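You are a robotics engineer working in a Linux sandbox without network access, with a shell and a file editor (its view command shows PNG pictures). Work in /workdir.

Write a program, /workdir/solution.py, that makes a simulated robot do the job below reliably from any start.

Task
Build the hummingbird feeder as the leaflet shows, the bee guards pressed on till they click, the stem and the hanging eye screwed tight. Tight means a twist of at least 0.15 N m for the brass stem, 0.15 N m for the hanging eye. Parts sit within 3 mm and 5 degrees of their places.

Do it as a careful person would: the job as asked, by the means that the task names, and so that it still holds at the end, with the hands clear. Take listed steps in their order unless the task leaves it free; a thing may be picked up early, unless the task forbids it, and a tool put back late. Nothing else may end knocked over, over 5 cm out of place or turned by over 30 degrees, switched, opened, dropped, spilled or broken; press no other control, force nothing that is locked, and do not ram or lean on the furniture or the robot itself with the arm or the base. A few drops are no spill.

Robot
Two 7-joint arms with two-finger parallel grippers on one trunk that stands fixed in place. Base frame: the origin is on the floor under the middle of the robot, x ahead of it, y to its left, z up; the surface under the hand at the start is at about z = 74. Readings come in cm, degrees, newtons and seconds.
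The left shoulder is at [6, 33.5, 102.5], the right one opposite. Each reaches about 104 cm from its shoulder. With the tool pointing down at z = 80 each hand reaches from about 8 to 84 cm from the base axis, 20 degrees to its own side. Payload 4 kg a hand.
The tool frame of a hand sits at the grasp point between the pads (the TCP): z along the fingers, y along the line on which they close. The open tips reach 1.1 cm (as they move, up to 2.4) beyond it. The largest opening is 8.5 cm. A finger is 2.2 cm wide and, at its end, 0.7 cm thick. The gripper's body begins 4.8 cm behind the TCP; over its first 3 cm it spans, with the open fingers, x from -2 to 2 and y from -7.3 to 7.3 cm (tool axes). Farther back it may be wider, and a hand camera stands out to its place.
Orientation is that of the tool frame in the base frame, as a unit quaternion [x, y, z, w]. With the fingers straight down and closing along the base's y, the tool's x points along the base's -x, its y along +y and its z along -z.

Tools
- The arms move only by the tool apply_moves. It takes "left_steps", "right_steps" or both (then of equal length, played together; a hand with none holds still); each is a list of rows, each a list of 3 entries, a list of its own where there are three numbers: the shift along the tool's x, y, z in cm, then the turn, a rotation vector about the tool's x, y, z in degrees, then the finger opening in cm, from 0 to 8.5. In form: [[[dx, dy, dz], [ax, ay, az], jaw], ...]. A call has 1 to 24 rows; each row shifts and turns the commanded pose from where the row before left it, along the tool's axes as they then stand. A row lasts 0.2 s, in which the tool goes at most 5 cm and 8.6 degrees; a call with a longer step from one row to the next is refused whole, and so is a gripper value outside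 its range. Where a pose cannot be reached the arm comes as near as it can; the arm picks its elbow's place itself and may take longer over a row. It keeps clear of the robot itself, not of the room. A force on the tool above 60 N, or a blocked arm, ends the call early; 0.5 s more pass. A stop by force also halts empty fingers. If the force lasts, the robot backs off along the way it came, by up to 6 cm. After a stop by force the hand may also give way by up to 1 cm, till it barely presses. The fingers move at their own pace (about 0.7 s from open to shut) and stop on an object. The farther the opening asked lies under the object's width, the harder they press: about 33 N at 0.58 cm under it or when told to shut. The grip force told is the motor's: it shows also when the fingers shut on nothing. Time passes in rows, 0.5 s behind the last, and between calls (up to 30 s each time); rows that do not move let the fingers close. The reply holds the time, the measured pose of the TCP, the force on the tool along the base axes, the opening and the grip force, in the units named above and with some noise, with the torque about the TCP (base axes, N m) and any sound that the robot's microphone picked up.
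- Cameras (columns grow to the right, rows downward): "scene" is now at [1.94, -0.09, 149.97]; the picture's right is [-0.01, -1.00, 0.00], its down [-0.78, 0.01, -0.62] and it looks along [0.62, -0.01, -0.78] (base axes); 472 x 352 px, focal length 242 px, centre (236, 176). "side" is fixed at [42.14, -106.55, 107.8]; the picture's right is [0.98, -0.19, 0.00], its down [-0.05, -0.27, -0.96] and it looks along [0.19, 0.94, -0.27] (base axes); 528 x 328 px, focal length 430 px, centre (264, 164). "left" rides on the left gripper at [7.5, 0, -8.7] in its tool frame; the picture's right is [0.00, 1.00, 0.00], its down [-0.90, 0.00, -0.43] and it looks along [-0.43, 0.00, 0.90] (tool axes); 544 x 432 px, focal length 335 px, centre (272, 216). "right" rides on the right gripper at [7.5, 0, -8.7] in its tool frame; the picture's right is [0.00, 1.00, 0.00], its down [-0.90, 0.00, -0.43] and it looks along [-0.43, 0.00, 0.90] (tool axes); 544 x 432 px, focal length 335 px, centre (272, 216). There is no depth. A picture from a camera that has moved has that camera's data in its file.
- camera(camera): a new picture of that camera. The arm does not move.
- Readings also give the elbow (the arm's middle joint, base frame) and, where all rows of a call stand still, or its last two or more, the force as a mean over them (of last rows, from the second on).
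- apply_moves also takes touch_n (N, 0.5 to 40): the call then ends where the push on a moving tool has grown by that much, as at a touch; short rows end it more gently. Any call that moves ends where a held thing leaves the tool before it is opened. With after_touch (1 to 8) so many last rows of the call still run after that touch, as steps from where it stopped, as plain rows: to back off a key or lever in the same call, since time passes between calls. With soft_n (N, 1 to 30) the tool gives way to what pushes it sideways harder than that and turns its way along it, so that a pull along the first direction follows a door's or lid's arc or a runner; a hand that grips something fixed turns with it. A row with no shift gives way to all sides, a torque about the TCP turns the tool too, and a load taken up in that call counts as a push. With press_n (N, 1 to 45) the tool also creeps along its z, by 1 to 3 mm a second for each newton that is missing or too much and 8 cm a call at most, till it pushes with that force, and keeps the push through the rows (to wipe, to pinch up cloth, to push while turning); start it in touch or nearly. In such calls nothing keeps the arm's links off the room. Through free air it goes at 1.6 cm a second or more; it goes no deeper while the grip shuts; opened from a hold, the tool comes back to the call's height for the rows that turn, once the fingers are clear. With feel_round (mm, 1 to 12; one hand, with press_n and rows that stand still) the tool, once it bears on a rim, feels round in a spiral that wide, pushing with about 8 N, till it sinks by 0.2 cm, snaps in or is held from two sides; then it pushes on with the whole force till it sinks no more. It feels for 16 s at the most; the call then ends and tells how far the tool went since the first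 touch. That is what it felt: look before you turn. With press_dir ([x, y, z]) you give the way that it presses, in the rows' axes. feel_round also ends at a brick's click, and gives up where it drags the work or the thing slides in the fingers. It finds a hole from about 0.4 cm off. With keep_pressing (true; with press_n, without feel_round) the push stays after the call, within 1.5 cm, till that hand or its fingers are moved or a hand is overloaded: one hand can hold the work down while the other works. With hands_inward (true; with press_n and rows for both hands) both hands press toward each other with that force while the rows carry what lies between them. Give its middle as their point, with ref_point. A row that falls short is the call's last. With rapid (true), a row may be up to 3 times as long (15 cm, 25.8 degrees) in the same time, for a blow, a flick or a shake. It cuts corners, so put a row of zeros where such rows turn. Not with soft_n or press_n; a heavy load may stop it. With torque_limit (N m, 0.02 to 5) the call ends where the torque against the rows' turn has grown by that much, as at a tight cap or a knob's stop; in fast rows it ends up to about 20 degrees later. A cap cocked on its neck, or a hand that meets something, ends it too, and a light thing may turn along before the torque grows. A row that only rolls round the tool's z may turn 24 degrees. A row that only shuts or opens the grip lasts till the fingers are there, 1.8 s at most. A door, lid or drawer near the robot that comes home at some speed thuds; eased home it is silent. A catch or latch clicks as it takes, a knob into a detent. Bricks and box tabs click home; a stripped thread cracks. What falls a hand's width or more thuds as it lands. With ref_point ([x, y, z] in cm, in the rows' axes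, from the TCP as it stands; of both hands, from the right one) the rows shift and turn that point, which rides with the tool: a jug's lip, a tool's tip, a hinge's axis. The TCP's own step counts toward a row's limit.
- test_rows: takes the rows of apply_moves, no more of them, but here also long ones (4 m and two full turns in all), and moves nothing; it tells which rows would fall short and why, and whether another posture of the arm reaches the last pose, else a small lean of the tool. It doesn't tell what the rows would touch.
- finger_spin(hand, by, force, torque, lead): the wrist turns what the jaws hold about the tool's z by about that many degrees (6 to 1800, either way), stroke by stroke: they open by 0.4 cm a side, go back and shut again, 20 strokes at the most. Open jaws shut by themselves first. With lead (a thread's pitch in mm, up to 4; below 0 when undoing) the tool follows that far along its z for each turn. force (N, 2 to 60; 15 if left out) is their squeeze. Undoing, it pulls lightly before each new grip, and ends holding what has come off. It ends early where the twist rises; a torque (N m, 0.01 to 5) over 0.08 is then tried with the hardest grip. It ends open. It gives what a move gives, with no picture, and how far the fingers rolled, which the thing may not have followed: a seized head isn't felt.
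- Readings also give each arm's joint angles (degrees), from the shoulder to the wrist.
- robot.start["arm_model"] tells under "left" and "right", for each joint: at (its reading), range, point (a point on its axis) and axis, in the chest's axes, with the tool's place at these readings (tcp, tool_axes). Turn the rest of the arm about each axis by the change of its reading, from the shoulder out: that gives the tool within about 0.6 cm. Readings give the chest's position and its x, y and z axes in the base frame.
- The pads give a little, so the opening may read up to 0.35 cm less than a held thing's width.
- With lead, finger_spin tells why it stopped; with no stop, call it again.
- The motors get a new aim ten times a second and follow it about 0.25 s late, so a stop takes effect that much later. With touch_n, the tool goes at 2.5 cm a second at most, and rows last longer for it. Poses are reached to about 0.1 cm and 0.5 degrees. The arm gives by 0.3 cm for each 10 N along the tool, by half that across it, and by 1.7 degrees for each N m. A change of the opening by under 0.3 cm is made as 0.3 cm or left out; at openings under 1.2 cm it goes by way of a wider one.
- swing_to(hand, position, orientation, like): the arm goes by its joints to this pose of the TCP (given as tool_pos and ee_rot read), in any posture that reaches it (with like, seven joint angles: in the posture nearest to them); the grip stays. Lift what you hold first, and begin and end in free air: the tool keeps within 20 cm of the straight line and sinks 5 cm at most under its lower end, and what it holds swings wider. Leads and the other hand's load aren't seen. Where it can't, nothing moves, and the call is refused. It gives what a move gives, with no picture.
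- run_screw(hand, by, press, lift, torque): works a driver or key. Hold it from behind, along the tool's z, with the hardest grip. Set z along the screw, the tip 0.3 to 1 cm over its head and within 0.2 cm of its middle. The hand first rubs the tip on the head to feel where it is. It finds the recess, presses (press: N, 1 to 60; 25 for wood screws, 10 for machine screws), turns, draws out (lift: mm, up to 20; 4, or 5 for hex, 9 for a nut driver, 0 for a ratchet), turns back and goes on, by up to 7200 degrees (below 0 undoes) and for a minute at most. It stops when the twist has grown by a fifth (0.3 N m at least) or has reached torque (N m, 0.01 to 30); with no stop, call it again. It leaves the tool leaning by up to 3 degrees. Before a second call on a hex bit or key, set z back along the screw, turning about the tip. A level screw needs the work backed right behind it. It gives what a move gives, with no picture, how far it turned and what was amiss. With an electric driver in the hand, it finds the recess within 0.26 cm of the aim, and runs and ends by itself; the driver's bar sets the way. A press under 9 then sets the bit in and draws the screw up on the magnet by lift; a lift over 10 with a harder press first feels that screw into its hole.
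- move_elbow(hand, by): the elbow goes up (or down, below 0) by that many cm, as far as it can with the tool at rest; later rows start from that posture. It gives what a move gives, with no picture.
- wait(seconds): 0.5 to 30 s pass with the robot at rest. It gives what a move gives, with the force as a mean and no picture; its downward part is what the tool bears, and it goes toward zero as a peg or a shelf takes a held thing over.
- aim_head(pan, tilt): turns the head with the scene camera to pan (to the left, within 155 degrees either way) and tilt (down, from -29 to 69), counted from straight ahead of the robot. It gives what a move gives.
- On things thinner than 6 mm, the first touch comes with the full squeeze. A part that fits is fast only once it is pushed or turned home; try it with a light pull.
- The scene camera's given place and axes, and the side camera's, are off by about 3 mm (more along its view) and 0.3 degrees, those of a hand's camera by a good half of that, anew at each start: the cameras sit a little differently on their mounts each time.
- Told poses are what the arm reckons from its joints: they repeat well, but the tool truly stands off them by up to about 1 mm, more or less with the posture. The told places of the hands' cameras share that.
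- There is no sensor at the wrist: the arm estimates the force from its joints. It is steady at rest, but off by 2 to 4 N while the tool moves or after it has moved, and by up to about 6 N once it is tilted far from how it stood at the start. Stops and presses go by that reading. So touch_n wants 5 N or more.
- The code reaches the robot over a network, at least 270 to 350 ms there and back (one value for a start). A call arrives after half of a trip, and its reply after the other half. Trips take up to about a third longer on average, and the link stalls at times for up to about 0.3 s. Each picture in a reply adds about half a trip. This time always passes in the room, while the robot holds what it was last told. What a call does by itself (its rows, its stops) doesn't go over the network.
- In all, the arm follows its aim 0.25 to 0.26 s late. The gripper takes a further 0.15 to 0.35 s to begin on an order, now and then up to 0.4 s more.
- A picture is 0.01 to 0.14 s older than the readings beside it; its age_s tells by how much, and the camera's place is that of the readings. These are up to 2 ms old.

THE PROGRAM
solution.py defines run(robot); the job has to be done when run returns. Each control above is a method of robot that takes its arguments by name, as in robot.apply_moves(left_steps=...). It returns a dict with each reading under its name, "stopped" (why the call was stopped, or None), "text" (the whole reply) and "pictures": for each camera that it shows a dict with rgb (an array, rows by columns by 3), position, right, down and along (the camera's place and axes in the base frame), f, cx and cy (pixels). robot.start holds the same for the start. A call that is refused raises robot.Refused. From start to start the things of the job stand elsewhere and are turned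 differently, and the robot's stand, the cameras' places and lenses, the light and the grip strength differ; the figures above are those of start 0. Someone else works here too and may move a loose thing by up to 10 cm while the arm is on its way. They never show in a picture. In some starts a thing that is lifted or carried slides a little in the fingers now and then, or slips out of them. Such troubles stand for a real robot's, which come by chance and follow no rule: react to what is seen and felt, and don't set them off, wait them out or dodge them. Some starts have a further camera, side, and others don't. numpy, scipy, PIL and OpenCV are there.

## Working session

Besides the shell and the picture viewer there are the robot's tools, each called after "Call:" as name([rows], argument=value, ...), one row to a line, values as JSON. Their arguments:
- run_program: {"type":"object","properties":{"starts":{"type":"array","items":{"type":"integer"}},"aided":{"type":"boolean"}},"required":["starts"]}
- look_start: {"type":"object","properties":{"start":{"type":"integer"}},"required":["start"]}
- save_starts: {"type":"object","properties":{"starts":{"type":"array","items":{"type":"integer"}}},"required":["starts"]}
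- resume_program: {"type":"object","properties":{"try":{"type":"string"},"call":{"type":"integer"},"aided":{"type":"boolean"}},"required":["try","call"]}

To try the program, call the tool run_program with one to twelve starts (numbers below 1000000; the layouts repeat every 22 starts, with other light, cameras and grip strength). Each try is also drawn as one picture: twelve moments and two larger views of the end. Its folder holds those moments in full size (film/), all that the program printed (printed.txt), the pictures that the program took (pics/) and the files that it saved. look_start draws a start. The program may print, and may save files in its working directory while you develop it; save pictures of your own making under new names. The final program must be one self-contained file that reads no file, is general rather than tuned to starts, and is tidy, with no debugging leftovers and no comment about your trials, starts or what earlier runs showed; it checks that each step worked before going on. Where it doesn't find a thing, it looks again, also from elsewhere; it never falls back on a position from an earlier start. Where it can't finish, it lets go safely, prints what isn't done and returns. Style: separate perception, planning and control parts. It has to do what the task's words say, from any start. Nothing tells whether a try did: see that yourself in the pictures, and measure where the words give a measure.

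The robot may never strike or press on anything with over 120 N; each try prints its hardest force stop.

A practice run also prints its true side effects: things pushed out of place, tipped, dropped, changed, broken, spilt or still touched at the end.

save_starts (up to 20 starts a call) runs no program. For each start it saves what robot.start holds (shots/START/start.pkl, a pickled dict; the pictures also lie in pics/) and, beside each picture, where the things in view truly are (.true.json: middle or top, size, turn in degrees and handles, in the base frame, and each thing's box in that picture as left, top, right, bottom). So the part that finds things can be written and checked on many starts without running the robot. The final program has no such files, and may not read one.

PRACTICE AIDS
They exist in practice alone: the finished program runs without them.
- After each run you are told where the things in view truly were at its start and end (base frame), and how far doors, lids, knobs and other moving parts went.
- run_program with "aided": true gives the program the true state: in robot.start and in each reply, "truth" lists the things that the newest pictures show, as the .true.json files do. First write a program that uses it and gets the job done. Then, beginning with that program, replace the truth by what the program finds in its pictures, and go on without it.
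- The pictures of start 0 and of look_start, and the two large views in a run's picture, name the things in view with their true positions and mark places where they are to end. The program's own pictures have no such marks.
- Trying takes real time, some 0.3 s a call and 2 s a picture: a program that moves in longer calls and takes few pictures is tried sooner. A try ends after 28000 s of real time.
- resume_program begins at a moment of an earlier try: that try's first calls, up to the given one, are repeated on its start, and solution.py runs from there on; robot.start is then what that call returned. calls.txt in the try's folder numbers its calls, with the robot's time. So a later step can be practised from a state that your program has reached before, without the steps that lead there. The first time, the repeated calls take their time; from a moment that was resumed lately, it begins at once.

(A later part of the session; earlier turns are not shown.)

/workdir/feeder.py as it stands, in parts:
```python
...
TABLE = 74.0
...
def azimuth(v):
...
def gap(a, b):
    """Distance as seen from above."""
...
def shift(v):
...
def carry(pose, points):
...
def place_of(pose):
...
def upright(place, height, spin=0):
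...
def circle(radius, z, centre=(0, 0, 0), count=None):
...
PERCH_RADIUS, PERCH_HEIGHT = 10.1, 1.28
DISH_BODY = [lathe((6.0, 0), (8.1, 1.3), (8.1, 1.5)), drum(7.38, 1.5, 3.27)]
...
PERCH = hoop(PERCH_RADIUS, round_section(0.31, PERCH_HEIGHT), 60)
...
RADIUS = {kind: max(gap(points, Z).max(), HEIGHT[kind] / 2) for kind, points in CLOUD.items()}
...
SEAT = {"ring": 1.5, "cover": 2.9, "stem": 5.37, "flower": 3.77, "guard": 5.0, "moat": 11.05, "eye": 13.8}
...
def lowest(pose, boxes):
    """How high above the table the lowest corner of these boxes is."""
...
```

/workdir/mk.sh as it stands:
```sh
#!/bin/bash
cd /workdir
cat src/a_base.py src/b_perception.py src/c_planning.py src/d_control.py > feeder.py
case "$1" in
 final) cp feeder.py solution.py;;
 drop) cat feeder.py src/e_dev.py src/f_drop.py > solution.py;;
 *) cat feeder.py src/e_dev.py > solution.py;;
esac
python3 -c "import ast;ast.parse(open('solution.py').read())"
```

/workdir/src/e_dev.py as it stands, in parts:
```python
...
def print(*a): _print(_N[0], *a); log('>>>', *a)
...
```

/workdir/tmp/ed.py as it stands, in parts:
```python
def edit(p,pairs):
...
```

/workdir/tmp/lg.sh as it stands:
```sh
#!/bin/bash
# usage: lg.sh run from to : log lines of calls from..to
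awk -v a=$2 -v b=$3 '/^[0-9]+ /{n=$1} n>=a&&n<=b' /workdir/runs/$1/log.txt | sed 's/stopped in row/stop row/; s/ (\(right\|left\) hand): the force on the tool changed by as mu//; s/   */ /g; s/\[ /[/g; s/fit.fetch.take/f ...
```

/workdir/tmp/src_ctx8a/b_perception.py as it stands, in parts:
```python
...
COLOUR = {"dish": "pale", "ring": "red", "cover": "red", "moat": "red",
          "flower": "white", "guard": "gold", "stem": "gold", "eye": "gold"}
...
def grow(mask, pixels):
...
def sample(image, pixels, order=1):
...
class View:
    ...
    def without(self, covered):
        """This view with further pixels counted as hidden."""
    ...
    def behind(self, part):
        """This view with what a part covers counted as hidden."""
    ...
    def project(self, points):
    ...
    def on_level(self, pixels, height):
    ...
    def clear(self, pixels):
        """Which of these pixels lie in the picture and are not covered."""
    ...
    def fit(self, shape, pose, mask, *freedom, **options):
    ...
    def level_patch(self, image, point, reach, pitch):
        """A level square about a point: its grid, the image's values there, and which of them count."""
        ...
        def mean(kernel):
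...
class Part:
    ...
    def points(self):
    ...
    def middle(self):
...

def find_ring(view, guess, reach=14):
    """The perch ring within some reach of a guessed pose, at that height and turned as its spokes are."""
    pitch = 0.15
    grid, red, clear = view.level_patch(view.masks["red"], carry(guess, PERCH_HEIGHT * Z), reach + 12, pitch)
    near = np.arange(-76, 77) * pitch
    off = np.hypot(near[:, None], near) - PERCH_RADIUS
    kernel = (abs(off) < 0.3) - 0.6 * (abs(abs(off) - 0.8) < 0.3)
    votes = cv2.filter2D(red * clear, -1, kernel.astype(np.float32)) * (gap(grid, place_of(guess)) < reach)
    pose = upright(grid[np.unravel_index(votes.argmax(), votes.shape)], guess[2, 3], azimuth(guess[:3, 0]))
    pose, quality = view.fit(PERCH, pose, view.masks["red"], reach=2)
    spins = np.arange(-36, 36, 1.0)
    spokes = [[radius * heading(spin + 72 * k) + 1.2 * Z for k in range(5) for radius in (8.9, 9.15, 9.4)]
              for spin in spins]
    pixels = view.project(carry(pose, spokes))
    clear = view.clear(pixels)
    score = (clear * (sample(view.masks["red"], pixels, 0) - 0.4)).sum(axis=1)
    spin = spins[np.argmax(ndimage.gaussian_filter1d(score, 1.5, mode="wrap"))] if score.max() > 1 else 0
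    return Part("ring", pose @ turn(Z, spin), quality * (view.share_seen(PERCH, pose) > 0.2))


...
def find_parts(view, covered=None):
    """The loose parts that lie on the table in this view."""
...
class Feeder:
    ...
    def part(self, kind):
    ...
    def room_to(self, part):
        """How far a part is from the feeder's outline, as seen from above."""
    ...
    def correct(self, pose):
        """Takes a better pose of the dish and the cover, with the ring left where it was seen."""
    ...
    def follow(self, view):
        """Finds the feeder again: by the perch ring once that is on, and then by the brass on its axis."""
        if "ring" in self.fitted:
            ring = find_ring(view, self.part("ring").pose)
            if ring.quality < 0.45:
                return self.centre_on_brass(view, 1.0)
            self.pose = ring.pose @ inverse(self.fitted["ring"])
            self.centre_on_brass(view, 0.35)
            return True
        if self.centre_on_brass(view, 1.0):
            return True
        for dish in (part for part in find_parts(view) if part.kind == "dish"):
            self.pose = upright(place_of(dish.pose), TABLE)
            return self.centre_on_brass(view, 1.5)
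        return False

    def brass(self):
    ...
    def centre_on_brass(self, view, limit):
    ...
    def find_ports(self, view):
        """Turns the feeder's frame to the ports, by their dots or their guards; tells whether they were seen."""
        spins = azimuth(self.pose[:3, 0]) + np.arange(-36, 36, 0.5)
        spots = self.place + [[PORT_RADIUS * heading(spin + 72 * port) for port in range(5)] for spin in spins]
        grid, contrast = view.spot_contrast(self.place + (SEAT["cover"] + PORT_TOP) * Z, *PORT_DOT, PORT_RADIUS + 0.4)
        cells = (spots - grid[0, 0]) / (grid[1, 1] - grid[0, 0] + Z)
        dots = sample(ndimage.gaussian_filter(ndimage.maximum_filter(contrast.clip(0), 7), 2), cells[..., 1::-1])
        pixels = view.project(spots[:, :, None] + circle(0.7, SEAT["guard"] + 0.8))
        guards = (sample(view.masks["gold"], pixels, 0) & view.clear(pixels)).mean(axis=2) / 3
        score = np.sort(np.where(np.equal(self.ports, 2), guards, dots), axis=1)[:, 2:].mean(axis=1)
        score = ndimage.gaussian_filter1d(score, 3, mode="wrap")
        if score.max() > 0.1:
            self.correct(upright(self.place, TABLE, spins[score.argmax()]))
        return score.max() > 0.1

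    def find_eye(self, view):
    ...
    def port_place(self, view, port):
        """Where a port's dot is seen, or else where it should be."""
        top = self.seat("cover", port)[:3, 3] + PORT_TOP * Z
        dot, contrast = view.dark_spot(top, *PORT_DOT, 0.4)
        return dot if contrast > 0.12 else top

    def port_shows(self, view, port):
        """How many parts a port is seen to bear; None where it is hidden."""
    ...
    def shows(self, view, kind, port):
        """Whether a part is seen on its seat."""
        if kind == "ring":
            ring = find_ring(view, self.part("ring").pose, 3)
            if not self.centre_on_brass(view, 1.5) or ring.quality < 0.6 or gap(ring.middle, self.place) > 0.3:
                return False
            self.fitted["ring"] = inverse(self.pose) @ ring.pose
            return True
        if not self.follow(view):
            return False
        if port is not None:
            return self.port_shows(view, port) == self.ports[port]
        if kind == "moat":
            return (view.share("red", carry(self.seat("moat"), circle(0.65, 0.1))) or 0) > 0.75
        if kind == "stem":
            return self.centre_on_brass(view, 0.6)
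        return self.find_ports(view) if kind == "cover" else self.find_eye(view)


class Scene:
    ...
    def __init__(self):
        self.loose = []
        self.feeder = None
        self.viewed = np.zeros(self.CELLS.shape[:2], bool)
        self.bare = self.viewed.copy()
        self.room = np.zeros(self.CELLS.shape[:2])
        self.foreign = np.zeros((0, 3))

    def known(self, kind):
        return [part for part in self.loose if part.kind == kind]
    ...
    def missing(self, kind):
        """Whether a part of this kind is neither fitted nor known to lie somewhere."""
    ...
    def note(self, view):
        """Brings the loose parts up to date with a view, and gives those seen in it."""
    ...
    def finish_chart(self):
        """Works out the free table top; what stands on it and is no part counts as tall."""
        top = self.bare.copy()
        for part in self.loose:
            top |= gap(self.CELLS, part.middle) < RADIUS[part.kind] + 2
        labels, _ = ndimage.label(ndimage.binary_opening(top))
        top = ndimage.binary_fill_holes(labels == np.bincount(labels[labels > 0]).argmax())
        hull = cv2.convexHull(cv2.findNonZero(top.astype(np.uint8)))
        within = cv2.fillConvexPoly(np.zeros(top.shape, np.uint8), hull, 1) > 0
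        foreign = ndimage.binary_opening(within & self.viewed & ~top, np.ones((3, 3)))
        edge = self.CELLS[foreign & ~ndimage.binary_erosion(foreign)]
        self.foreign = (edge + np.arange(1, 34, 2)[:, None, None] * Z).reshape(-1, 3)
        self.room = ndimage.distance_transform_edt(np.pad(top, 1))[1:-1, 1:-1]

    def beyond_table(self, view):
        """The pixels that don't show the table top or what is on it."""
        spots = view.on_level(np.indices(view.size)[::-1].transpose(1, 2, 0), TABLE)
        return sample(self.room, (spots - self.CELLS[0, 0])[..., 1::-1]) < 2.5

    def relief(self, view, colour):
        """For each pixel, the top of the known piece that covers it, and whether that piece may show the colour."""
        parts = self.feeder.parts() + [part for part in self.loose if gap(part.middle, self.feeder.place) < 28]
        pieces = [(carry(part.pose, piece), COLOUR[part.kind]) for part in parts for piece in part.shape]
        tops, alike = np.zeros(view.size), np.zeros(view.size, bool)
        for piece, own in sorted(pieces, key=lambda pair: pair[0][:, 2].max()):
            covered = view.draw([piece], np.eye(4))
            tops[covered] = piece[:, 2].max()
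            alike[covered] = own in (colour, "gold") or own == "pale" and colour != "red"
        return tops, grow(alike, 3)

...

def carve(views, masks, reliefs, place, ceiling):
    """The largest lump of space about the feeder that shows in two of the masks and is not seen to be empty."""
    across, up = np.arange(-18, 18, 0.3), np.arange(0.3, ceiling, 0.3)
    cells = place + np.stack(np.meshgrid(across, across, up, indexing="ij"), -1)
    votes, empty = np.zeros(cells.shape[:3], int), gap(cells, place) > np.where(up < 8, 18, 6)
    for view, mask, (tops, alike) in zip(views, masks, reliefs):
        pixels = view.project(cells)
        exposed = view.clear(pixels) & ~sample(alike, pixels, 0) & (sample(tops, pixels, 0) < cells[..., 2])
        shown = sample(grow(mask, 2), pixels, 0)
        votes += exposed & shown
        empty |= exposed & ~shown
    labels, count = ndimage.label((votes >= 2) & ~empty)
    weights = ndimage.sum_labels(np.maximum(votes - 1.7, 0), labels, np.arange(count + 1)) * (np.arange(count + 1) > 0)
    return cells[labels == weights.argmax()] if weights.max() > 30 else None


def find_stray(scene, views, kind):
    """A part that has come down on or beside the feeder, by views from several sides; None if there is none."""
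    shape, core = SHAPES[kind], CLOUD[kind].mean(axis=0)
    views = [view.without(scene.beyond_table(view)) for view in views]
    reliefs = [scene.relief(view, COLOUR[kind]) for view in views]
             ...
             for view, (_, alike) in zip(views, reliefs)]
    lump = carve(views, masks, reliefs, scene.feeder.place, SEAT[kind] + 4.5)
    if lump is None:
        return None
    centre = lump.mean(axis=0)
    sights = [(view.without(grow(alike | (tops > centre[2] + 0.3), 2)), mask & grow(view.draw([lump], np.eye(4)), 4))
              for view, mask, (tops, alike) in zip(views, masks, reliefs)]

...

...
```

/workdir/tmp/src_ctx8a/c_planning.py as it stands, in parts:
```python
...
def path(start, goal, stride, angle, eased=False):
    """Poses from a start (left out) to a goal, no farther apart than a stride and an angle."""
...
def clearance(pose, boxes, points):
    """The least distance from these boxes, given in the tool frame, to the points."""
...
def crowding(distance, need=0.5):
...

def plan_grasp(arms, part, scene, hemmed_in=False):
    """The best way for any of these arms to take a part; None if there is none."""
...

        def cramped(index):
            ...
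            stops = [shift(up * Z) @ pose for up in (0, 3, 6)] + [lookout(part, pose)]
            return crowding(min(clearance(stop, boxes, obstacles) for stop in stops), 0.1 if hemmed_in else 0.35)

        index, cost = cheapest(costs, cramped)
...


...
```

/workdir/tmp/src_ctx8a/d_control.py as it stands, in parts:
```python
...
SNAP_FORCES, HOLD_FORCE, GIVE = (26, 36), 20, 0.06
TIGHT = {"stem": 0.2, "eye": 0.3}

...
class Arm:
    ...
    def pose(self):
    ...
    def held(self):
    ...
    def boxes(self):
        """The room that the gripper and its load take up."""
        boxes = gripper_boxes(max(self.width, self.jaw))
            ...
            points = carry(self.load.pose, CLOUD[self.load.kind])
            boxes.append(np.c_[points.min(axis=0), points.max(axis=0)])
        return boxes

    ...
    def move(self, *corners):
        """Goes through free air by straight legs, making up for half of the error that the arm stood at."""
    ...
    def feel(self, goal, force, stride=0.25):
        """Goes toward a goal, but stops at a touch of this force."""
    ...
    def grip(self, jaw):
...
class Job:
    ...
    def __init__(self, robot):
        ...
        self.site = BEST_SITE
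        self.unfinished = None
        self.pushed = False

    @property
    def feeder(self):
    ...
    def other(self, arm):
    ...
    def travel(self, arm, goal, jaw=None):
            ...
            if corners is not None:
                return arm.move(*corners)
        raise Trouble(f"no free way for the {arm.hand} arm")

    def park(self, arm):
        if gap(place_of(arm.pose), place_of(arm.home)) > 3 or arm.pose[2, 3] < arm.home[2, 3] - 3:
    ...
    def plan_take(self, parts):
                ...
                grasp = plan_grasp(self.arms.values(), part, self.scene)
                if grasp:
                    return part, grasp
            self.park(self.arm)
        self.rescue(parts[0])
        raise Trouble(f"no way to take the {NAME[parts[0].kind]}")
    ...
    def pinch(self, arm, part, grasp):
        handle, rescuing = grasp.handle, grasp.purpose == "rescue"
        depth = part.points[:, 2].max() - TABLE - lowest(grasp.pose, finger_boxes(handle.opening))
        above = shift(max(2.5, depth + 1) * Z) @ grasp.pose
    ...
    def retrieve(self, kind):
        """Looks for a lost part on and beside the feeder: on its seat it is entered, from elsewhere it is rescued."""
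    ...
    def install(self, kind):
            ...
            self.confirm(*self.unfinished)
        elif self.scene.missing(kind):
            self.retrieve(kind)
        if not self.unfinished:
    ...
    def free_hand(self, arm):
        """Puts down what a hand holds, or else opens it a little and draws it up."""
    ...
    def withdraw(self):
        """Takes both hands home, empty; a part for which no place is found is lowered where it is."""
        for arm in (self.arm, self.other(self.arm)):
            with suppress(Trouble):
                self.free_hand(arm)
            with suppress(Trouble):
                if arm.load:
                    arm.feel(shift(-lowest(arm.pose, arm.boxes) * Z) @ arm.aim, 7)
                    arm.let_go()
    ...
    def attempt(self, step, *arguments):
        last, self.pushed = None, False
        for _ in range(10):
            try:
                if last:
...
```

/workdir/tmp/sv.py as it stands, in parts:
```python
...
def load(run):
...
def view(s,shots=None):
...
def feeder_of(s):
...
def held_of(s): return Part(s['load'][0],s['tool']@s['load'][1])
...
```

View /workdir/tmp/m.png

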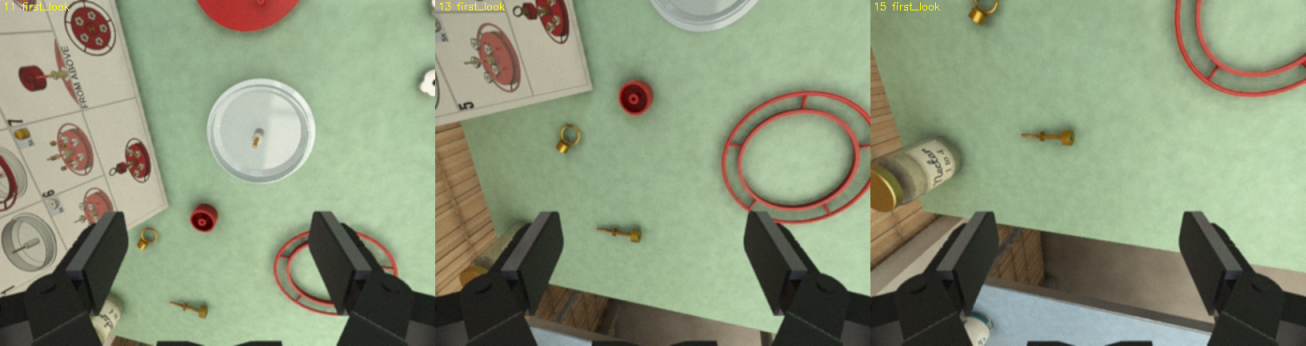

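```bash
cd /workdir; cat tmp/ed.py; cat > tmp/e7.py <<'E'
import sys; sys.path[:0]=['/workdir/tmp']
from ed import edit
edit('b_perception.py',[
('''        """Turns the feeder's frame to the ports, by their dots or their guards; tells whether they were seen."""''',
 '''        """Turns the feeder's frame to the ports, by their dots, flowers and guards; tells whether they were seen."""'''),
('''        dots = sample(ndimage.gaussian_filter(ndimage.maximum_filter(contrast.clip(0), 7), 2), cells[..., 1::-1])
        pixels = view.project(spots[:, :, None] + circle(0.7, SEAT["guard"] + 0.8))
        guards = (sample(view.masks["gold"], pixels, 0) & view.clear(pixels)).mean(axis=2) / 3
        score = np.sort(np.where(np.equal(self.ports, 2), guards, dots), axis=1)[:, 2:].mean(axis=1)
        score = ndimage.gaussian_filter1d(score, 3, mode="wrap")
        if score.max() > 0.1:
            self.correct(upright(self.place, TABLE, spins[score.argmax()]))
        return score.max() > 0.1
''','''        dots = sample(ndimage.gaussian_filter(ndimage.maximum_filter(contrast.clip(0), 5), 2), cells[..., 1::-1])

        def showing(kind, radius, height):
            pixels = view.project(spots[:, :, None] + circle(radius, SEAT[kind] + height))
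            return (sample(view.masks[COLOUR[kind]], pixels, 0) & view.clear(pixels)).mean(axis=2)

        tops = np.where(np.equal(self.ports, 2), showing("guard", 0.7, 0.8), np.minimum(dots / 0.15, 1))
        score = ndimage.gaussian_filter1d((tops + showing("flower", 1.2, 1.2)).mean(axis=1), 3, mode="wrap")
        seen = score.max() > np.median(score) + 0.18
        if seen:
            self.correct(upright(self.place, TABLE, spins[score.argmax()]))
        return seen
'''),
('''        if port is not None:
            return self.port_shows(view, port) == self.ports[port]''','''        if port is not None:
            self.find_ports(view)
            return self.port_shows(view, port) == self.ports[port]'''),
('''        """Where a port's dot is seen, or else where it should be."""
''','''        """Where a port's dot is seen, or else where it should be."""
        self.find_ports(view)
'''),
('''        self.foreign = np.zeros((0, 3))
''','''        self.foreign = np.zeros((0, 3))
        self.failed_grasps = []
'''),
('''        self.room = ndimage.distance_transform_edt(np.pad(top, 1))[1:-1, 1:-1]

    def beyond_table(self, view):
        """The pixels that don't show the table top or what is on it."""
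        spots = view.on_level(np.indices(view.size)[::-1].transpose(1, 2, 0), TABLE)
        return sample(self.room, (spots - self.CELLS[0, 0])[..., 1::-1]) < 2.5
''','''        self.room = ndimage.distance_transform_edt(np.pad(top, 1))[1:-1, 1:-1]
        self.loose = [part for part in self.loose if self.room_at(part.middle[None]) > 1.5]

    def room_at(self, spots):
        """How far within the free table top these spots are."""
        return sample(self.room, (spots - self.CELLS[0, 0])[..., 1::-1])

    def beyond_table(self, view):
        """The pixels that don't show the table top or what is on it."""
        return self.room_at(view.on_level(np.indices(view.size)[::-1].transpose(1, 2, 0), TABLE)) < 2.5
'''),
])
edit('c_planning.py',[
('''def plan_grasp(arms, part, scene, hemmed_in=False):''','''def alike(pose, other):
    return gap(place_of(pose), place_of(other)) < 2.5 and np.sum(pose[:3, :3] * other[:3, :3]) > 2.8


def plan_grasp(arms, part, scene, hemmed_in=False):'''),
('''            return crowding(min(clearance(stop, boxes, obstacles) for stop in stops), 0.1 if hemmed_in else 0.35)
''','''            room = min(clearance(stop, boxes, obstacles) for stop in stops)
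            return crowding(room, 0.1 if hemmed_in else 0.35) + 5 * sum(alike(pose, old) for old in scene.failed_grasps)
'''),
])
edit('d_control.py',[
('''        self.unfinished = None
        self.pushed = False
''','''        self.unfinished = None
        self.last_grasp = np.eye(4)
        self.failures, self.pushed = 0, False
'''),
('''                return arm.move(*corners)
''','''                return arm.move(*corners)
            if arm.width > arm.jaw + 0.5 and not arm.load:
                arm.grip(arm.jaw)
'''),
('''                if grasp:
                    return part, grasp
''','''                if grasp:
                    self.last_grasp = grasp.pose
                    return part, grasp
'''),
('''        handle, rescuing = grasp.handle, grasp.purpose == "rescue"
''','''        handle, rescuing, self.last_grasp = grasp.handle, grasp.purpose == "rescue", grasp.pose
'''),
('''        elif self.scene.missing(kind):
            self.retrieve(kind)''','''        elif self.scene.missing(kind) or self.failures > 1:
            self.retrieve(kind)'''),
('''        for arm in (self.arm, self.other(self.arm)):
            self.free_hand(arm)
        self.scene.note(''','''        self.scene.failed_grasps.append(self.last_grasp)
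        for arm in (self.arm, self.other(self.arm)):
            self.free_hand(arm)
        self.scene.note('''),
('''        last, self.pushed = None, False
        for _ in range(10):
''','''        last, self.pushed, self.scene.failed_grasps = None, False, []
        for self.failures in range(10):
'''),
])
E
python3 tmp/e7.py; ./mk.sh; python3 - <<'E'
import pickle,numpy as np
from scipy import ndimage
P=pickle.load(open('/workdir/tmp/ports.pkl','rb')); o=[]
for p in P:
    s=ndimage.gaussian_filter1d((np.where(np.equal(p['ports'],2),p['G'],np.minimum(p['D'][5]/0.15,1))+p['W']).mean(axis=1),3,mode='wrap')
    o.append((s.max()-np.median(s),p['run'],p['i'],p['tag'][-30:],sum(p['ports'])))
o.sort(); print(*o[:14],sep='\n')
E
```

```text
def edit(p,pairs):
    p='/workdir/src/'+p; s=open(p).read()
    for a,b in pairs:
        assert s.count(a)==1,(a,s.count(a)); s=s.replace(a,b)
    open(p,'w').write(s)
(np.float64(0.21732053529257975), '027_start17', 102, 'l.put_on._line_up.line_up.look', 4)
(np.float64(0.22730173744902393), '027_start19', 78, 'ieve.look_round.look_over.look', 0)
(np.float64(0.23713229655914475), '028_start38', 62, 'install.put_on.line_up.look', 4)
(np.float64(0.24843335221242024), '027_start19', 105, 'ieve.look_round.look_over.look', 0)
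(np.float64(0.25599580047120873), '026_start7', 53, 'fit.line_up.look', 1)
(np.float64(0.256266813395638), '026_start3', 58, 'fit.line_up.look', 4)
(np.float64(0.25896487534119617), '026_start7', 46, 'fit.line_up.look', 0)
(np.float64(0.2594185780450639), '027_start19', 111, 'ieve.look_round.look_over.look', 0)
(np.float64(0.2602163383707275), '028_start31', 59, 'install.put_on.line_up.look', 0)
(np.float64(0.2641405162529843), '027_start19', 102, 'ieve.look_round.look_over.look', 0)
(np.float64(0.2649538165638433), '028_start38', 46, 'install.put_on.line_up.look', 0)
(np.float64(0.2655276235057976), '027_start19', 99, 'ieve.look_round.look_over.look', 0)
(np.float64(0.26796516595255804), '027_start17', 59, 'l.put_on._line_up.line_up.look', 0)
(np.float64(0.26948304995526395), '027_start19', 90, 'ieve.look_round.look_over.look', 0)
```

```bash
cd /workdir; sed -i 's/def alike(pose, other)/def nearly_same(pose, other)/; s/sum(alike(pose, old) for old in scene.failed_grasps)/sum(nearly_same(pose, old) for old in scene.failed_grasps)/' src/c_planning.py; ./mk.sh; grep -h "DROPPED" runs/027_*/log.txt | awk '{print $2}' | sort | uniq -c; for r in runs/027_*; do grep -H "DROPPED \(ring\|cover\)" $r/log.txt; done; python3 tmp/sv.py 027_start20 17 18 19 20;  bash tmp/lg.sh 028_start35 46 75 170
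```

```text
      3 cover
     12 flower
      6 guard
      3 moat
      4 ring
      2 stem
runs/027_start14/log.txt:      DROPPED cover from [52.88  7.38 82.11] feeder [41.01  2.95 74.  ]
runs/027_start16/log.txt:      DROPPED cover from [57.67  5.39 83.36] feeder [48.07 -2.07 74.  ]
runs/027_start17/log.txt:      DROPPED ring from [45.37  0.53 87.55] feeder [45.06 -0.12 74.  ]
runs/027_start18/log.txt:      DROPPED ring from [51.19 27.89 79.47] feeder [53.07  7.11 74.  ]
runs/027_start18/log.txt:      DROPPED cover from [48.87 -4.69 86.61] feeder [52.93  6.95 74.  ]
runs/027_start19/log.txt:      DROPPED ring from [45.56 10.77 83.76] feeder [43.24  5.96 74.  ]
runs/027_start20/log.txt:      DROPPED ring from [48.19  1.86 83.39] feeder [45.97 -6.04 74.  ]
46 install.put_on.fetch.take.pinch.travel.move 108s l 8 [51.51 20.25 79.47] y58 l0.3 w 2.01 F [1 -2 1] M -0.06 q [-10 49 -42 99 42 49 71] 
47 install.put_on.fetch.take.pinch.feel 110s l 5 [51.52 20.28 76.95] y58 l0.3 w 2.01 F [1 0 1] M -0.12 q [-9 51 -40 100 44 46 70] 
48 install.put_on.fetch.take.pinch.grip 112s l 2 [51.52 20.28 76.98] y58 l0.1 w 0.65 F [1 0 1] M -0.11 q [-9 51 -40 100 44 46 70] 
49 install.put_on.fetch.take.pinch.look shot 16
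 measure_held (0.0) shift [0.26 0.59 0. ] ring [60.39 15.5 74.8 ] t0 q1.00 true [60.4, 15.5, 74.9] yaw -88.0 err [-0.01 0. ]
 plan_seating (0.0) [47.88 8. 78.46] y3 l0 port None
 plan_seating (0.0) [47.88 8. 78.46] y3 l0 port None
50 install.put_on.line_up.travel.move 117s l 16 [47.87 8. 84.86] y3 l0.2 w 0.0 F [0 0 0] M -0.05 q [-2 51 -58 93 47 63 108] stop row 16 (left hand): the held thing left t
>>> Trouble: the perch ring slipped out of the fingers.
51 recover.free_hand.grip 119s l 2 [47.88 8. 84.87] y3 l0.2 w 1.48 F [0 0 0] M -0.05 q [-2 51 -58 93 47 63 108] 
52 recover.free_hand.rise.move 120s l 5 [47.87 7.96 92.9 ] y3 l0.1 w 1.48 F [0 0 -1] M -0.19 q [-3 45 -62 87 41 73 113] 
53 recover.look_over.travel.move 122s l 3 [47.35 7.97 95.97] y0 l0.2 w 8.51 F [0 -1 -1] M -0.16 q [-4 43 -64 85 39 77 116] 
54 recover.look_over.look shot 17
55 recover.find_feeder.look_over.travel.move 126s l 8 [47.47 -1.91 99.96] y0 l0.2 w 8.51 F [0 1 0] M -0.18 q [13 46 -61 67 39 87 114] 
56 recover.find_feeder.look_over.look shot 18
 centre_on_brass (0.0) no
 follow (0.3) False [49.1 -1.97] spin 0.0 true [40.7, -8.3, 77.2] yaw 5.0 err [8.4 6.33]
57 recover.find_feeder.look_over.travel.move 131s l 17 [49.07 -5.21 106.05] y90 l0.2 w 8.51 F [0 1 -1] M -0.16 q [27 43 -40 48 26 96 35] 
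58 recover.find_feeder.look_over.look shot 19
 centre_on_brass (0.0) no
 follow (0.3) False [49.1 -1.97] spin 0.0 true [40.7, -8.3, 77.2] yaw 5.0 err [8.4 6.33]
59 recover.find_feeder.look_over.travel.move 138s l 24 [49.1 0.68 106.06] y-104 l0.1 w 8.51 F [0 -1 0] M -0.23 q [34 33 -6 59 3 88 -115] 
60 recover.find_feeder.look_over.travel.move 139s l 4 [49.12 1.21 106.11] y-90 l0.2 w 8.51 F [1 -1 -1] M -0.02 q [35 32 -3 60 2 88 -127] 
61 recover.find_feeder.look_over.look shot 20
 centre_on_brass (0.0) no
 follow (0.4) False [49.1 -1.97] spin 0.0 true [40.7, -8.3, 77.2] yaw 5.0 err [8.4 6.33]
>>> Trouble: the feeder isn't to be seen.
62 recover.look_over.travel.move 143s l 8 [49.1 1.73 96. ] y-90 l0.1 w 8.51 F [1 0 1] M -0.17 q [34 34 -4 75 2 71 -127] 
63 recover.look_over.look shot 21
64 recover.find_feeder.look_over.travel.move 146s l 7 [49.11 -0.33 99.99] y-90 l0.1 w 8.51 F [0 1 -2] M -0.33 q [36 34 -4 67 2 78 -129] 
65 recover.find_feeder.look_over.look shot 22
 centre_on_brass (0.0) no
 follow (0.4) False [49.1 -1.97] spin 0.0 true [40.7, -8.3, 77.2] yaw 5.0 err [8.4 6.33]
66 recover.find_feeder.look_over.travel.move 152s l 24 [49.15 -4.07 104.64] y131 l0.3 w 8.51 F [1 1 0] M -0.2 q [27 41 -34 53 21 91 -4] 
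67 recover.find_feeder.look_over.travel.move 155s l 8 [49.1 -5.21 106.01] y90 l0.2 w 8.51 F [1 2 0] M -0.22 q [26 44 -42 48 28 96 34] 
68 recover.find_feeder.look_over.look shot 23
 centre_on_brass (0.0) no
 follow (0.3) True [40.77 -8.37] spin 0.0 true [40.7, -8.3, 77.2] yaw 5.0 err [0.07 -0.07]
69 install.retrieve.look_round.look_over.travel.move 159s l 9 [40.8 -14.39 95.24] y90 l15.1 w 8.51 F [1 0 0] M -0.07 q [48 58 -34 39 34 103 22] 
70 install.retrieve.look_round.look_over.look shot 24
 follow (0.0) True [40.71 -8.23] spin 0.0 true [40.7, -8.3, 77.2] yaw 5.0 err [0.01 0.07]
71 install.retrieve.look_round.look_over.travel.move 164s l 17 [46.85 -8.24 95.32] y-180 l15.1 w 8.51 F [-1 1 0] M -0.08 q [32 54 -26 45 9 95 -50] 
72 install.retrieve.look_round.look_over.look shot 25
 follow (0.0) True [40.67 -8.26] spin 0.0 true [40.7, -8.3, 77.2] yaw 5.0 err [-0.03 0.04]
73 install.retrieve.look_round.look_over.travel.move 168s l 17 [40.62 -2.08 95.33] y-90 l15.0 w 8.51 F [1 0 0] M -0.04 q [31 24 -10 96 -10 50 -124] 
74 install.retrieve.look_round.look_over.look shot 26
 centre_on_brass (0.0) no
 follow (0.4) False [40.67 -8.26] spin 0.0 true [40.7, -8.3, 77.2] yaw 5.0 err [-0.03 0.04]
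75 install.retrieve.look_round.look_over.travel.move 175s l 24 [37.52 -5.28 95.32] y129 l10.5 w 8.51 F [1 0 -1] M -0.12 q [24 29 -40 95 26 54 -22] 
```

View /workdir/tmp/m.png

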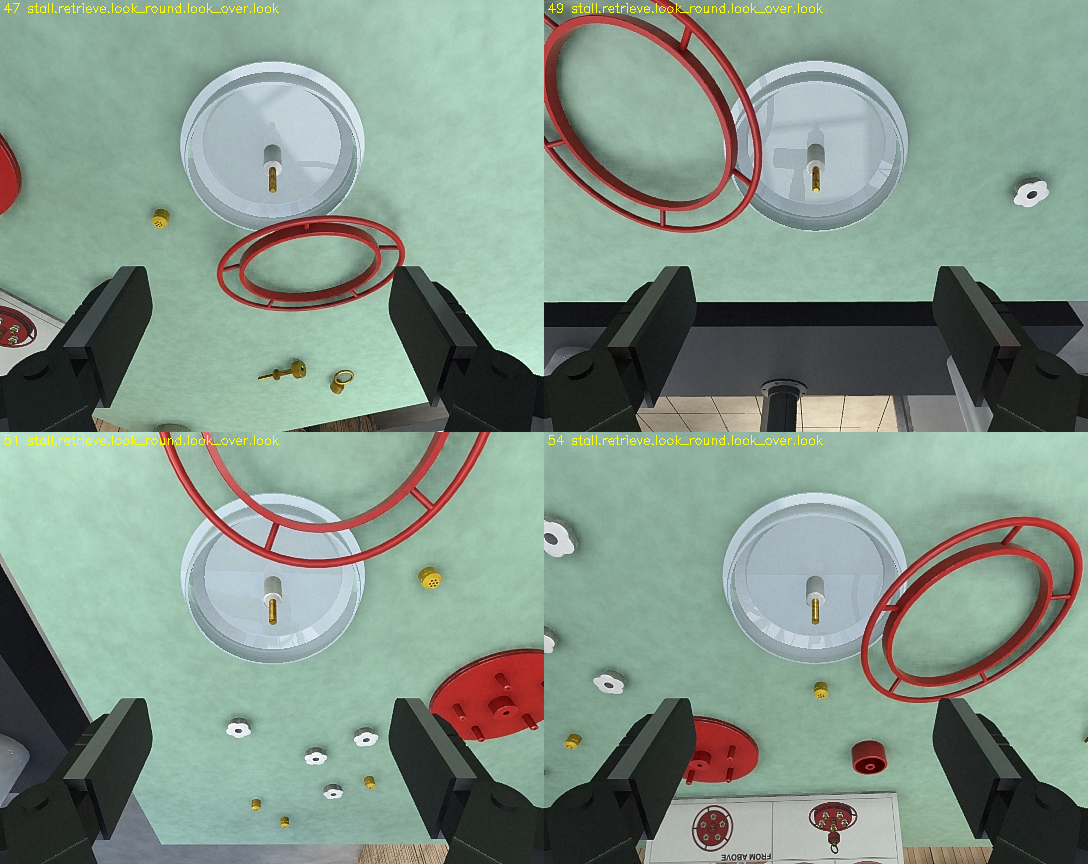

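```bash
cd /workdir; python3 tmp/sv.py 028_start35 15 17 18 19 23 26;  bash tmp/lg.sh 028_start35 75 100 170 | grep -v "travel.move"; python3 - <<'E'
import sys; sys.path[:0]=['/workdir/tmp']
from sv import *
S=load('028_start35')
for i in range(12,24): print(i,S[i]['n'],[(t['name'][:6],t['centre'],t['tilt']) for t in S[i]['truth'] if t['name'] in('nectar dish','perch ring')])
E
```

```text
77 install.retrieve.look_round.look_over.look shot 27
 follow (0.0) True [40.68 -8.37] spin 0.0 true [40.7, -8.3, 77.2] yaw 5.0 err [-0.02 -0.07]
 shows (0.0) ring False true [49.0, -2.2, 76.8] yaw -146.0 tilt 15 err [-8.32 -6.07]
 shows (0.0) ring False true [49.0, -2.2, 76.8] yaw -146.0 tilt 15 err [-8.35 -6.06]
 centre_on_brass (0.0) no
 shows (0.0) ring False true [49.0, -2.2, 76.8] yaw -146.0 tilt 15 err [-8.35 -6.06]
 shows (0.0) ring False true [49.0, -2.2, 76.8] yaw -146.0 tilt 15 err [-8.32 -6.06]
 find_stray (0.3) ring [48.98 -2.15 76.77] t15 q0.76 true [49.0, -2.2, 76.8] yaw -146.0 tilt 15 err [-0.02 0.05] bottom 74.00
 plan_grasp (0.1) ring left rescue 2.0 [55.99 -9.57 78.69] y40 l15
79 install.retrieve.rescue.pinch.feel 188s l 11 [56.02 -9.42 78.7 ] y40 l14.5 w 2.01 F [0 -1 1] M 0.01 q [19 75 -56 43 39 80 88] 
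80 install.retrieve.rescue.pinch.grip 189s l 2 [56.05 -9.45 78.65] y40 l14.4 w 0.65 F [0 0 0] M -0.13 q [19 75 -56 43 39 80 88] 
81 install.retrieve.rescue.pinch.look shot 28
 plan_put_down (0.1) [69.89 10.05 76.97] y60 l0
83 install.retrieve.rescue.put_down.feel 198s l 12 [69.97 10.14 76.96] y61 l0.3 w 0.65 F [1 0 2] M 0.05 q [6 73 -47 44 47 76 82] 
84 install.retrieve.rescue.put_down.let_go.grip 199s l 2 [69.87 10.13 76.69] y61 l0.3 w 2.01 F [1 0 0] M -0.16 q [6 73 -47 44 47 76 81] 
85 install.retrieve.rescue.put_down.rise.move 200s l 1 [69.87 10.1 79.67] y61 l0.3 w 2.01 F [1 0 0] M -0.24 q [7 71 -48 43 46 79 82] 
 plan_grasp (0.0) ring left fit 1.1 [69.91 10.09 77. ] y61 l0
87 install.put_on.fetch.take.sight.look shot 29
 sight (0.4) ring [61.46 15.83 74.8 ] t0 q0.64 true [61.4, 15.9, 74.8] yaw -131.0 err [0.06 -0.07]
 plan_grasp (0.0) ring left fit 0.6 [69.86 10.14 77. ] y56 l0
89 install.put_on.fetch.take.pinch.feel 208s l 5 [69.87 10.16 76.94] y56 l0.2 w 2.01 F [1 -1 2] M -0.01 q [6 73 -48 44 47 76 86] 
90 install.put_on.fetch.take.pinch.grip 210s l 2 [69.88 10.15 77. ] y56 l0.2 w 0.65 F [0 -1 2] M -0.03 q [6 73 -48 44 47 76 86] 
91 install.put_on.fetch.take.pinch.look shot 30
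 measure_held (0.0) shift [0.61 0.6 0. ] ring [62.08 16.43 74.8 ] t0 q1.00 true [62.1, 16.5, 74.9] yaw -136.0 err [-0.02 -0.07]
 plan_seating (0.0) [50.67 -8.07 78.46] y96 l0 port None
 plan_seating (0.0) [50.67 -8.07 78.46] y96 l0 port None
93 install.put_on.line_up.look shot 31
 measure_held (0.1) shift [0.01 -0.01 0. ] ring [40.7 -8.26 82.6 ] t0 q1.00 true [40.7, -8.2, 82.6] yaw -95.0 err [0. -0.06]
 follow (0.0) True [40.73 -8.41] spin 0.0 true [40.7, -8.3, 77.2] yaw 5.0 err [0.03 -0.11]
94 install.put_on.insert.move 218s l 6 [50.75 -8.21 80.93] y96 l0.1 w 0.65 F [0 0 1] M -0.11 q [24 60 -43 66 40 67 18] 
95 install.put_on.insert.feel 223s l 18 [50.82 -8.21 78.49] y96 l0.3 w 0.65 F [1 0 4] M -0.1 q [24 62 -42 67 40 64 17] 
96 install.put_on.let_go.grip 224s l 2 [50.74 -8.19 78.21] y96 l0.3 w 2.01 F [0 0 0] M -0.06 q [24 62 -42 67 40 64 17] 
97 install.put_on.rise.move 226s l 5 [50.78 -8.2 85.3 ] y96 l0.4 w 2.01 F [0 0 -1] M -0.43 q [24 57 -43 64 37 71 20] 
99 install.put_on.confirm.look_over.look shot 32
 shows (0.0) ring True true [40.7, -8.4, 76.3] yaw -95.0 err [0.05 -0.03]
 plan_grasp (0.1) cover right fit 1.6 [65.57 -27.63 77.51] y-60 l0
12 32 [('nectar', [61.3, -7.8, 77.2], 0), ('perch ', [60.2, 14.9, 74.8], 0)]
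13 36 [('nectar', [61.3, -7.8, 77.2], 0), ('perch ', [60.2, 14.9, 74.8], 0)]
14 42 [('nectar', [49.0, -2.0, 77.2], 0), ('perch ', [60.2, 14.9, 74.8], 0)]
15 45 [('nectar', [49.0, -2.0, 77.2], 0), ('perch ', [60.2, 14.9, 74.8], 0)]
16 49 [('nectar', [49.0, -2.0, 77.2], 0), ('perch ', [60.4, 15.5, 74.9], 0)]
17 54 [('nectar', [40.7, -8.3, 77.2], 0), ('perch ', [49.0, -2.2, 76.8], 15)]
18 56 [('nectar', [40.7, -8.3, 77.2], 0), ('perch ', [49.0, -2.2, 76.8], 15)]
19 58 [('nectar', [40.7, -8.3, 77.2], 0), ('perch ', [49.0, -2.2, 76.8], 15)]
20 61 [('nectar', [40.7, -8.3, 77.2], 0), ('perch ', [49.0, -2.2, 76.8], 15)]
21 63 [('nectar', [40.7, -8.3, 77.2], 0), ('perch ', [49.0, -2.2, 76.8], 15)]
22 65 [('nectar', [40.7, -8.3, 77.2], 0), ('perch ', [49.0, -2.2, 76.8], 15)]
23 68 [('nectar', [40.7, -8.3, 77.2], 0), ('perch ', [49.0, -2.2, 76.8], 15)]
```

View /workdir/tmp/m.png

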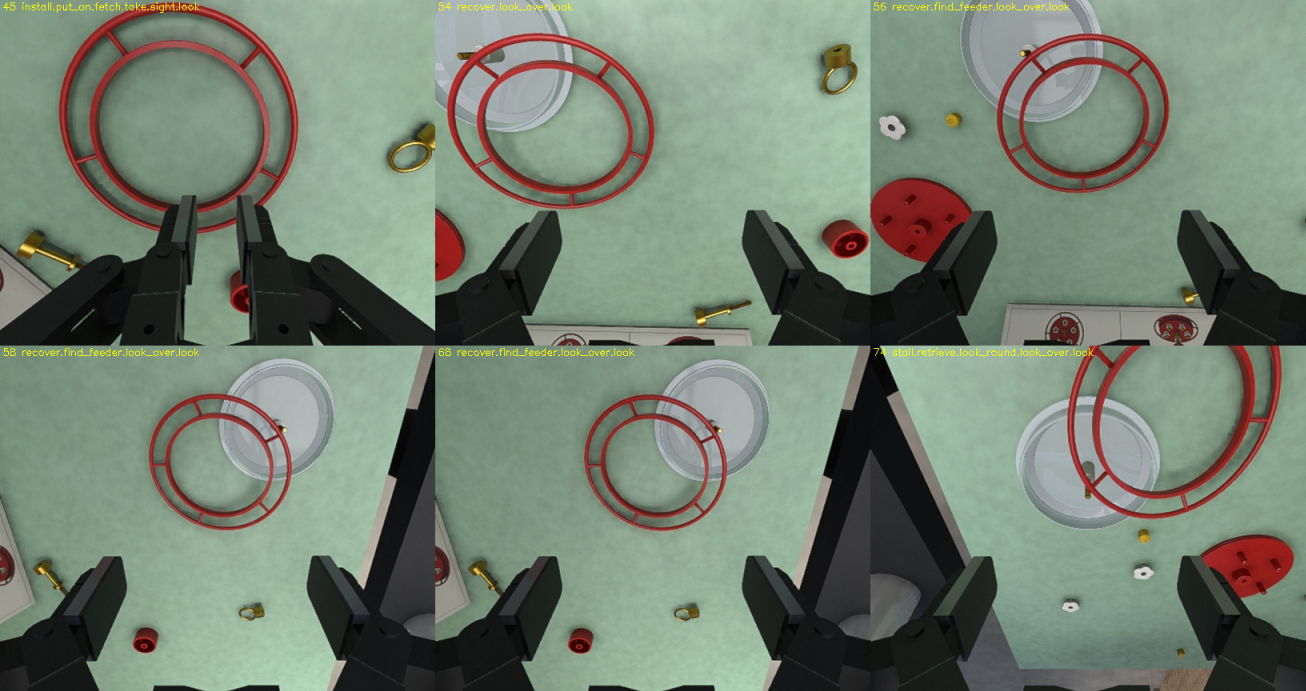

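```bash
cd /workdir; cat > tmp/e8.py <<'E'
import sys; sys.path[:0]=['/workdir/tmp']
from ed import edit
edit('b_perception.py',[
('''def find_ring(view, guess, reach=14):
    """The perch ring within some reach of a guessed pose, at that height and turned as its spokes are."""
    pitch = 0.15
    grid, red, clear = view.level_patch(view.masks["red"], carry(guess, PERCH_HEIGHT * Z), reach + 12, pitch)
    near = np.arange(-76, 77) * pitch
    off = np.hypot(near[:, None], near) - PERCH_RADIUS
    kernel = (abs(off) < 0.3) - 0.6 * (abs(abs(off) - 0.8) < 0.3)
    votes = cv2.filter2D(red * clear, -1, kernel.astype(np.float32)) * (gap(grid, place_of(guess)) < reach)
    pose = upright(grid[np.unravel_index(votes.argmax(), votes.shape)], guess[2, 3], azimuth(guess[:3, 0]))
    pose, quality = view.fit(PERCH, pose, view.masks["red"], reach=2)
''','''def find_round(view, colour, point, reach, weight):
    """The middle of a level round thing within some reach of a point; weight rates its colour at each radius."""
    pitch = 0.15
    grid, shown, clear = view.level_patch(view.masks[colour], point, reach + 12, pitch)
    near = np.arange(-76, 77) * pitch
    kernel = weight(np.hypot(near[:, None], near)).astype(np.float32)
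    votes = cv2.filter2D(shown * clear, -1, kernel) * (gap(grid, point) < reach)
    return grid[np.unravel_index(votes.argmax(), votes.shape)]


def find_dish(view, place):
    """The dish near a place, also where the perch ring lies across it."""
    view = view.without(grow(view.masks["red"], 2))
    middle = find_round(view, "pale", place + 2.4 * Z, 14, lambda radius: (radius < 7.5) - 2 * (abs(radius - 9.5) < 0.8))
    return Part("dish", *view.fit(DISH_BODY, upright(middle, TABLE), view.masks["pale"]))


def find_ring(view, guess, reach=14):
    """The perch ring within some reach of a guessed pose, at that height and turned as its spokes are."""
    def weight(radius):
        return (abs(radius - PERCH_RADIUS) < 0.3) - 0.6 * (abs(abs(radius - PERCH_RADIUS) - 0.8) < 0.3)

    middle = find_round(view, "red", carry(guess, PERCH_HEIGHT * Z), reach, weight)
    pose, quality = view.fit(PERCH, upright(middle, guess[2, 3], azimuth(guess[:3, 0])), view.masks["red"], reach=2)
'''),
('''        for dish in (part for part in find_parts(view) if part.kind == "dish"):
            self.pose = upright(place_of(dish.pose), TABLE)
            return self.centre_on_brass(view, 1.5)
        return False
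''','''        dish = find_dish(view, self.place)
        if dish.quality > 0.5 and gap(dish.middle, self.place) > 0.5:
            self.pose = dish.pose
        return self.centre_on_brass(view, 1.5)
'''),
('''gap(part.middle, self.feeder.place) < 28]''','''self.feeder.room_to(part) < 22]'''),
('''def carve(views, masks, reliefs, place, ceiling):
    """The largest lump of space about the feeder that shows in two of the masks and is not seen to be empty."""
    across, up = np.arange(-18, 18, 0.3), np.arange(0.3, ceiling, 0.3)
''','''def carve(views, masks, reliefs, place, reach, ceiling):
    """The largest lump of space about the feeder that shows in two of the masks and is not seen to be empty."""
    across, up = np.arange(-reach, reach, 0.3), np.arange(0.3, ceiling, 0.3)
'''),
('np.where(up < 8, 18, 6)','np.where(up < 8, reach, 6)'),
('''scene.feeder.place, SEAT[kind] + 4.5)''','''scene.feeder.place, 16 + 1.3 * RADIUS[kind], SEAT[kind] + 4.5)'''),
('''    centre = lump.mean(axis=0)
''','''    centre = (lump.min(axis=0) + lump.max(axis=0)) / 2 if kind == "ring" else lump.mean(axis=0)
'''),
])
edit('d_control.py',[
('''        """The room that the gripper and its load take up."""''','''        """The room that the gripper and its load take up; the ring, held by its edge, may droop."""'''),
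('''            boxes.append(np.c_[points.min(axis=0), points.max(axis=0)])''','''            boxes.append(np.c_[points.min(axis=0), points.max(axis=0) + DROOP * Z * (self.load.kind == "ring")])'''),
('''TIGHT = {''','''DROOP = 2.5
TIGHT = {'''),
('''arm.feel(shift(-lowest(arm.pose, arm.boxes) * Z) @ arm.aim, 7)''','''arm.feel(shift((TABLE - arm.held.bottom) * Z) @ arm.aim, 7)'''),
])
E
python3 tmp/e8.py; ./mk.sh; cat > tmp/t_d.py <<'E'
import sys; sys.path[:0]=['/workdir/tmp']
from sv import *
import os
for d in sorted(glob.glob('/workdir/runs/02[78]_*')):
    run=os.path.basename(d); S=load(run); o=[]
    for i,s in enumerate(S):
        if not s['feeder'] or 'ring' in s['feeder'][1] or not any(k in s['tag'] for k in('line_up.look','find_feeder','look_round')): continue
        T=[x for x in s['truth'] if x['name']=='nectar dish']
        if not T: continue
        v=view(s,S); f=feeder_of(s)
        if s['load']: v=v.behind(held_of(s))
        d=find_dish(v,f.place); ok=f.follow(v)
        o.append(f"{gap(d.middle,T[0]['centre']):.2f}/q{d.quality:.2f}/{int(ok)}:{gap(f.place,T[0]['centre']):.2f}")
    print(run,*o[:12])
E
(python3 tmp/t_d.py > tmp/o1.txt &  python3 tmp/t_stray.py 027_start20 027_start19 027_start17 028_start35 027_start18 > tmp/o2.txt; wait); cat tmp/o1.txt tmp/o2.txt
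```

```text
027_start13 1.03/q0.44/1:0.07
027_start14 0.06/q0.85/1:0.05
027_start15 0.97/q0.48/1:0.09
027_start16 0.06/q0.92/1:0.06
027_start17 0.06/q0.91/1:0.03 0.03/q0.91/1:0.03 0.01/q0.92/1:0.04 0.09/q0.93/1:0.08 0.08/q0.93/1:0.07 0.01/q0.78/1:0.07 0.03/q0.92/1:0.04 0.08/q0.93/1:0.09
027_start18 0.10/q0.92/1:0.15 0.07/q0.83/1:0.09
027_start19 0.09/q0.93/1:0.06 0.10/q0.91/1:0.03 0.08/q0.92/1:0.02 0.05/q0.92/1:0.11 0.05/q0.91/1:0.08 0.04/q0.91/1:0.12 0.08/q0.92/1:0.05 0.01/q0.92/1:0.08 0.05/q0.91/1:0.11 0.08/q0.92/1:0.11 0.04/q0.92/1:0.07 0.09/q0.92/1:0.13
027_start20 0.13/q0.89/1:0.15 0.07/q0.89/1:0.13 0.11/q0.88/1:0.17 0.17/q0.87/1:0.14 0.14/q0.88/1:0.11 0.06/q0.93/1:0.09 0.30/q0.90/1:0.38 0.35/q0.88/1:0.48 0.25/q0.89/1:0.27 0.02/q0.91/1:0.03 0.08/q0.91/1:0.10 0.28/q0.91/1:0.37
028_start21 0.17/q0.91/1:0.15
028_start30 0.07/q0.83/1:0.03
028_start31 0.16/q0.85/1:0.19
028_start32 0.06/q0.91/1:0.09
028_start33 0.24/q0.94/1:0.29
028_start34 0.08/q0.90/1:0.03
028_start35 0.09/q0.90/1:0.14 0.12/q0.90/1:0.14 0.09/q0.93/0:0.09 0.05/q0.93/0:0.05 0.14/q0.91/1:0.14 0.08/q0.92/1:0.07 0.05/q0.92/1:0.05 0.07/q0.92/0:0.05 0.10/q0.93/1:0.07 0.10/q0.93/1:0.11
028_start36 0.12/q0.90/1:0.10
028_start37 0.70/q0.57/1:0.18
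028_start38 0.09/q0.93/1:0.07
028_start39 0.03/q0.87/1:0.13
028_start40 0.08/q0.93/1:0.13
start20 17 ring [49.29  8.06 76.52] t13 q0.79 b0.0 [([49.2, 8.1, 76.6], 13, (14.4))] cost 2.2 w0.72 l13 1s 0s
start20 122 stem [59.38 10.11 75.02] t97 q0.81 b0.0 [] cost 1.6 w0.8 l1 1s 1s
start20 161 flower None []
start19 24 ring [49.2  16.64 76.74] t14 q0.74 b0.0 [([49.2, 16.6, 76.7], 14, (12.2))] cost 1.8 w0.72 l14 1s 0s
start19 30 ring [48.64 16.11 76.8 ] t15 q0.76 b0.0 [([48.6, 16.1, 76.8], 15, (11.5))] cost 1.9 w0.72 l15 1s 0s
start19 51 stem [42.41  8.43 82.45] t0 q0.48 b3.8 [([42.4, 8.4, 82.5], 0, (2.6))] cost 1.4 w0.5 l0 1s 1s
start19 75 flower [49.49 -0.37 77.06] t68 q0.83 b1.7 [([55.9, 14.8, 74.6], 0, (15.2)), ([49.6, -0.4, 76.7], 67, (9.0))] cost 12.7 w1.2 l23 1s 3s
start17 19 ring [47.11  2.94 77.49] t15 q0.76 b0.7 [([47.1, 2.9, 77.5], 15, (3.6))] cost 2.1 w0.72 l15 1s 0s
start17 69 flower [49.59  7.14 77.64] t19 q0.75 b2.7 [([49.6, 7.2, 77.5], 23, (9.3))] cost 5.9 w3.0 l19 1s 2s
start17 131 guard [54.53  5.65 75.33] t1 q0.93 b0.5 [([54.6, 5.7, 74.8], 180, (10.8))] None 1s 22s
start17 141 guard [53.32  5.27 81.54] t87 q0.43 b6.7 [([58.8, 5.8, 81.4], 9, (4.6)), ([57.2, 8.8, 74.8], 171, (4.3))] cost 2.6 w1.6 l3 1s 0s
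start35 24 ring [48.97 -2.15 76.77] t15 q0.81 b0.0 [([49.0, -2.2, 76.8], 15, (10.3))] cost 2.4 w0.72 l15 1s 0s
start18 29 cover [50.82 -5.94 77.32] t14 q0.89 b0.0 [([50.7, -5.9, 77.3], 14, (13.1))] cost 0.9 w2.5 l14 1s 1s
start18 59 cover [51.66 -6.07 77.3 ] t14 q0.88 b0.0 [([51.5, -6.0, 77.3], 14, (13.2))] cost 0.9 w2.5 l14 1s 1s
```

```bash
cd /workdir; ./mk.sh drop; cp -r src tmp/src_ctx8b; (timeout 500 python3 tmp/mock.py 3 10 18 | cut -c1-200)
```

```text
3 343 2710 14s [46. -3.] swing left; cover:fit15; stem:raise40; hold -101/-90; flower:fit8; guard:fit8; moat:fit15; eye:raise45; hold -95/-84; The feeder is built.; swing left
10 369 2823 14s [48.  0.] swing left; stem:raise40; hold 112/90; flower:fit8; flower:bring24; guard:fit15; guard:bring32; eye:raise45; hold 51/72; The feeder is built.; swing right
18 362 2754 14s [54.  6.] swing left; stem:bring15; stem:raise40; hold -101/-90; flower:fit15; eye:raise45; hold -96/-96; The feeder is built.
```

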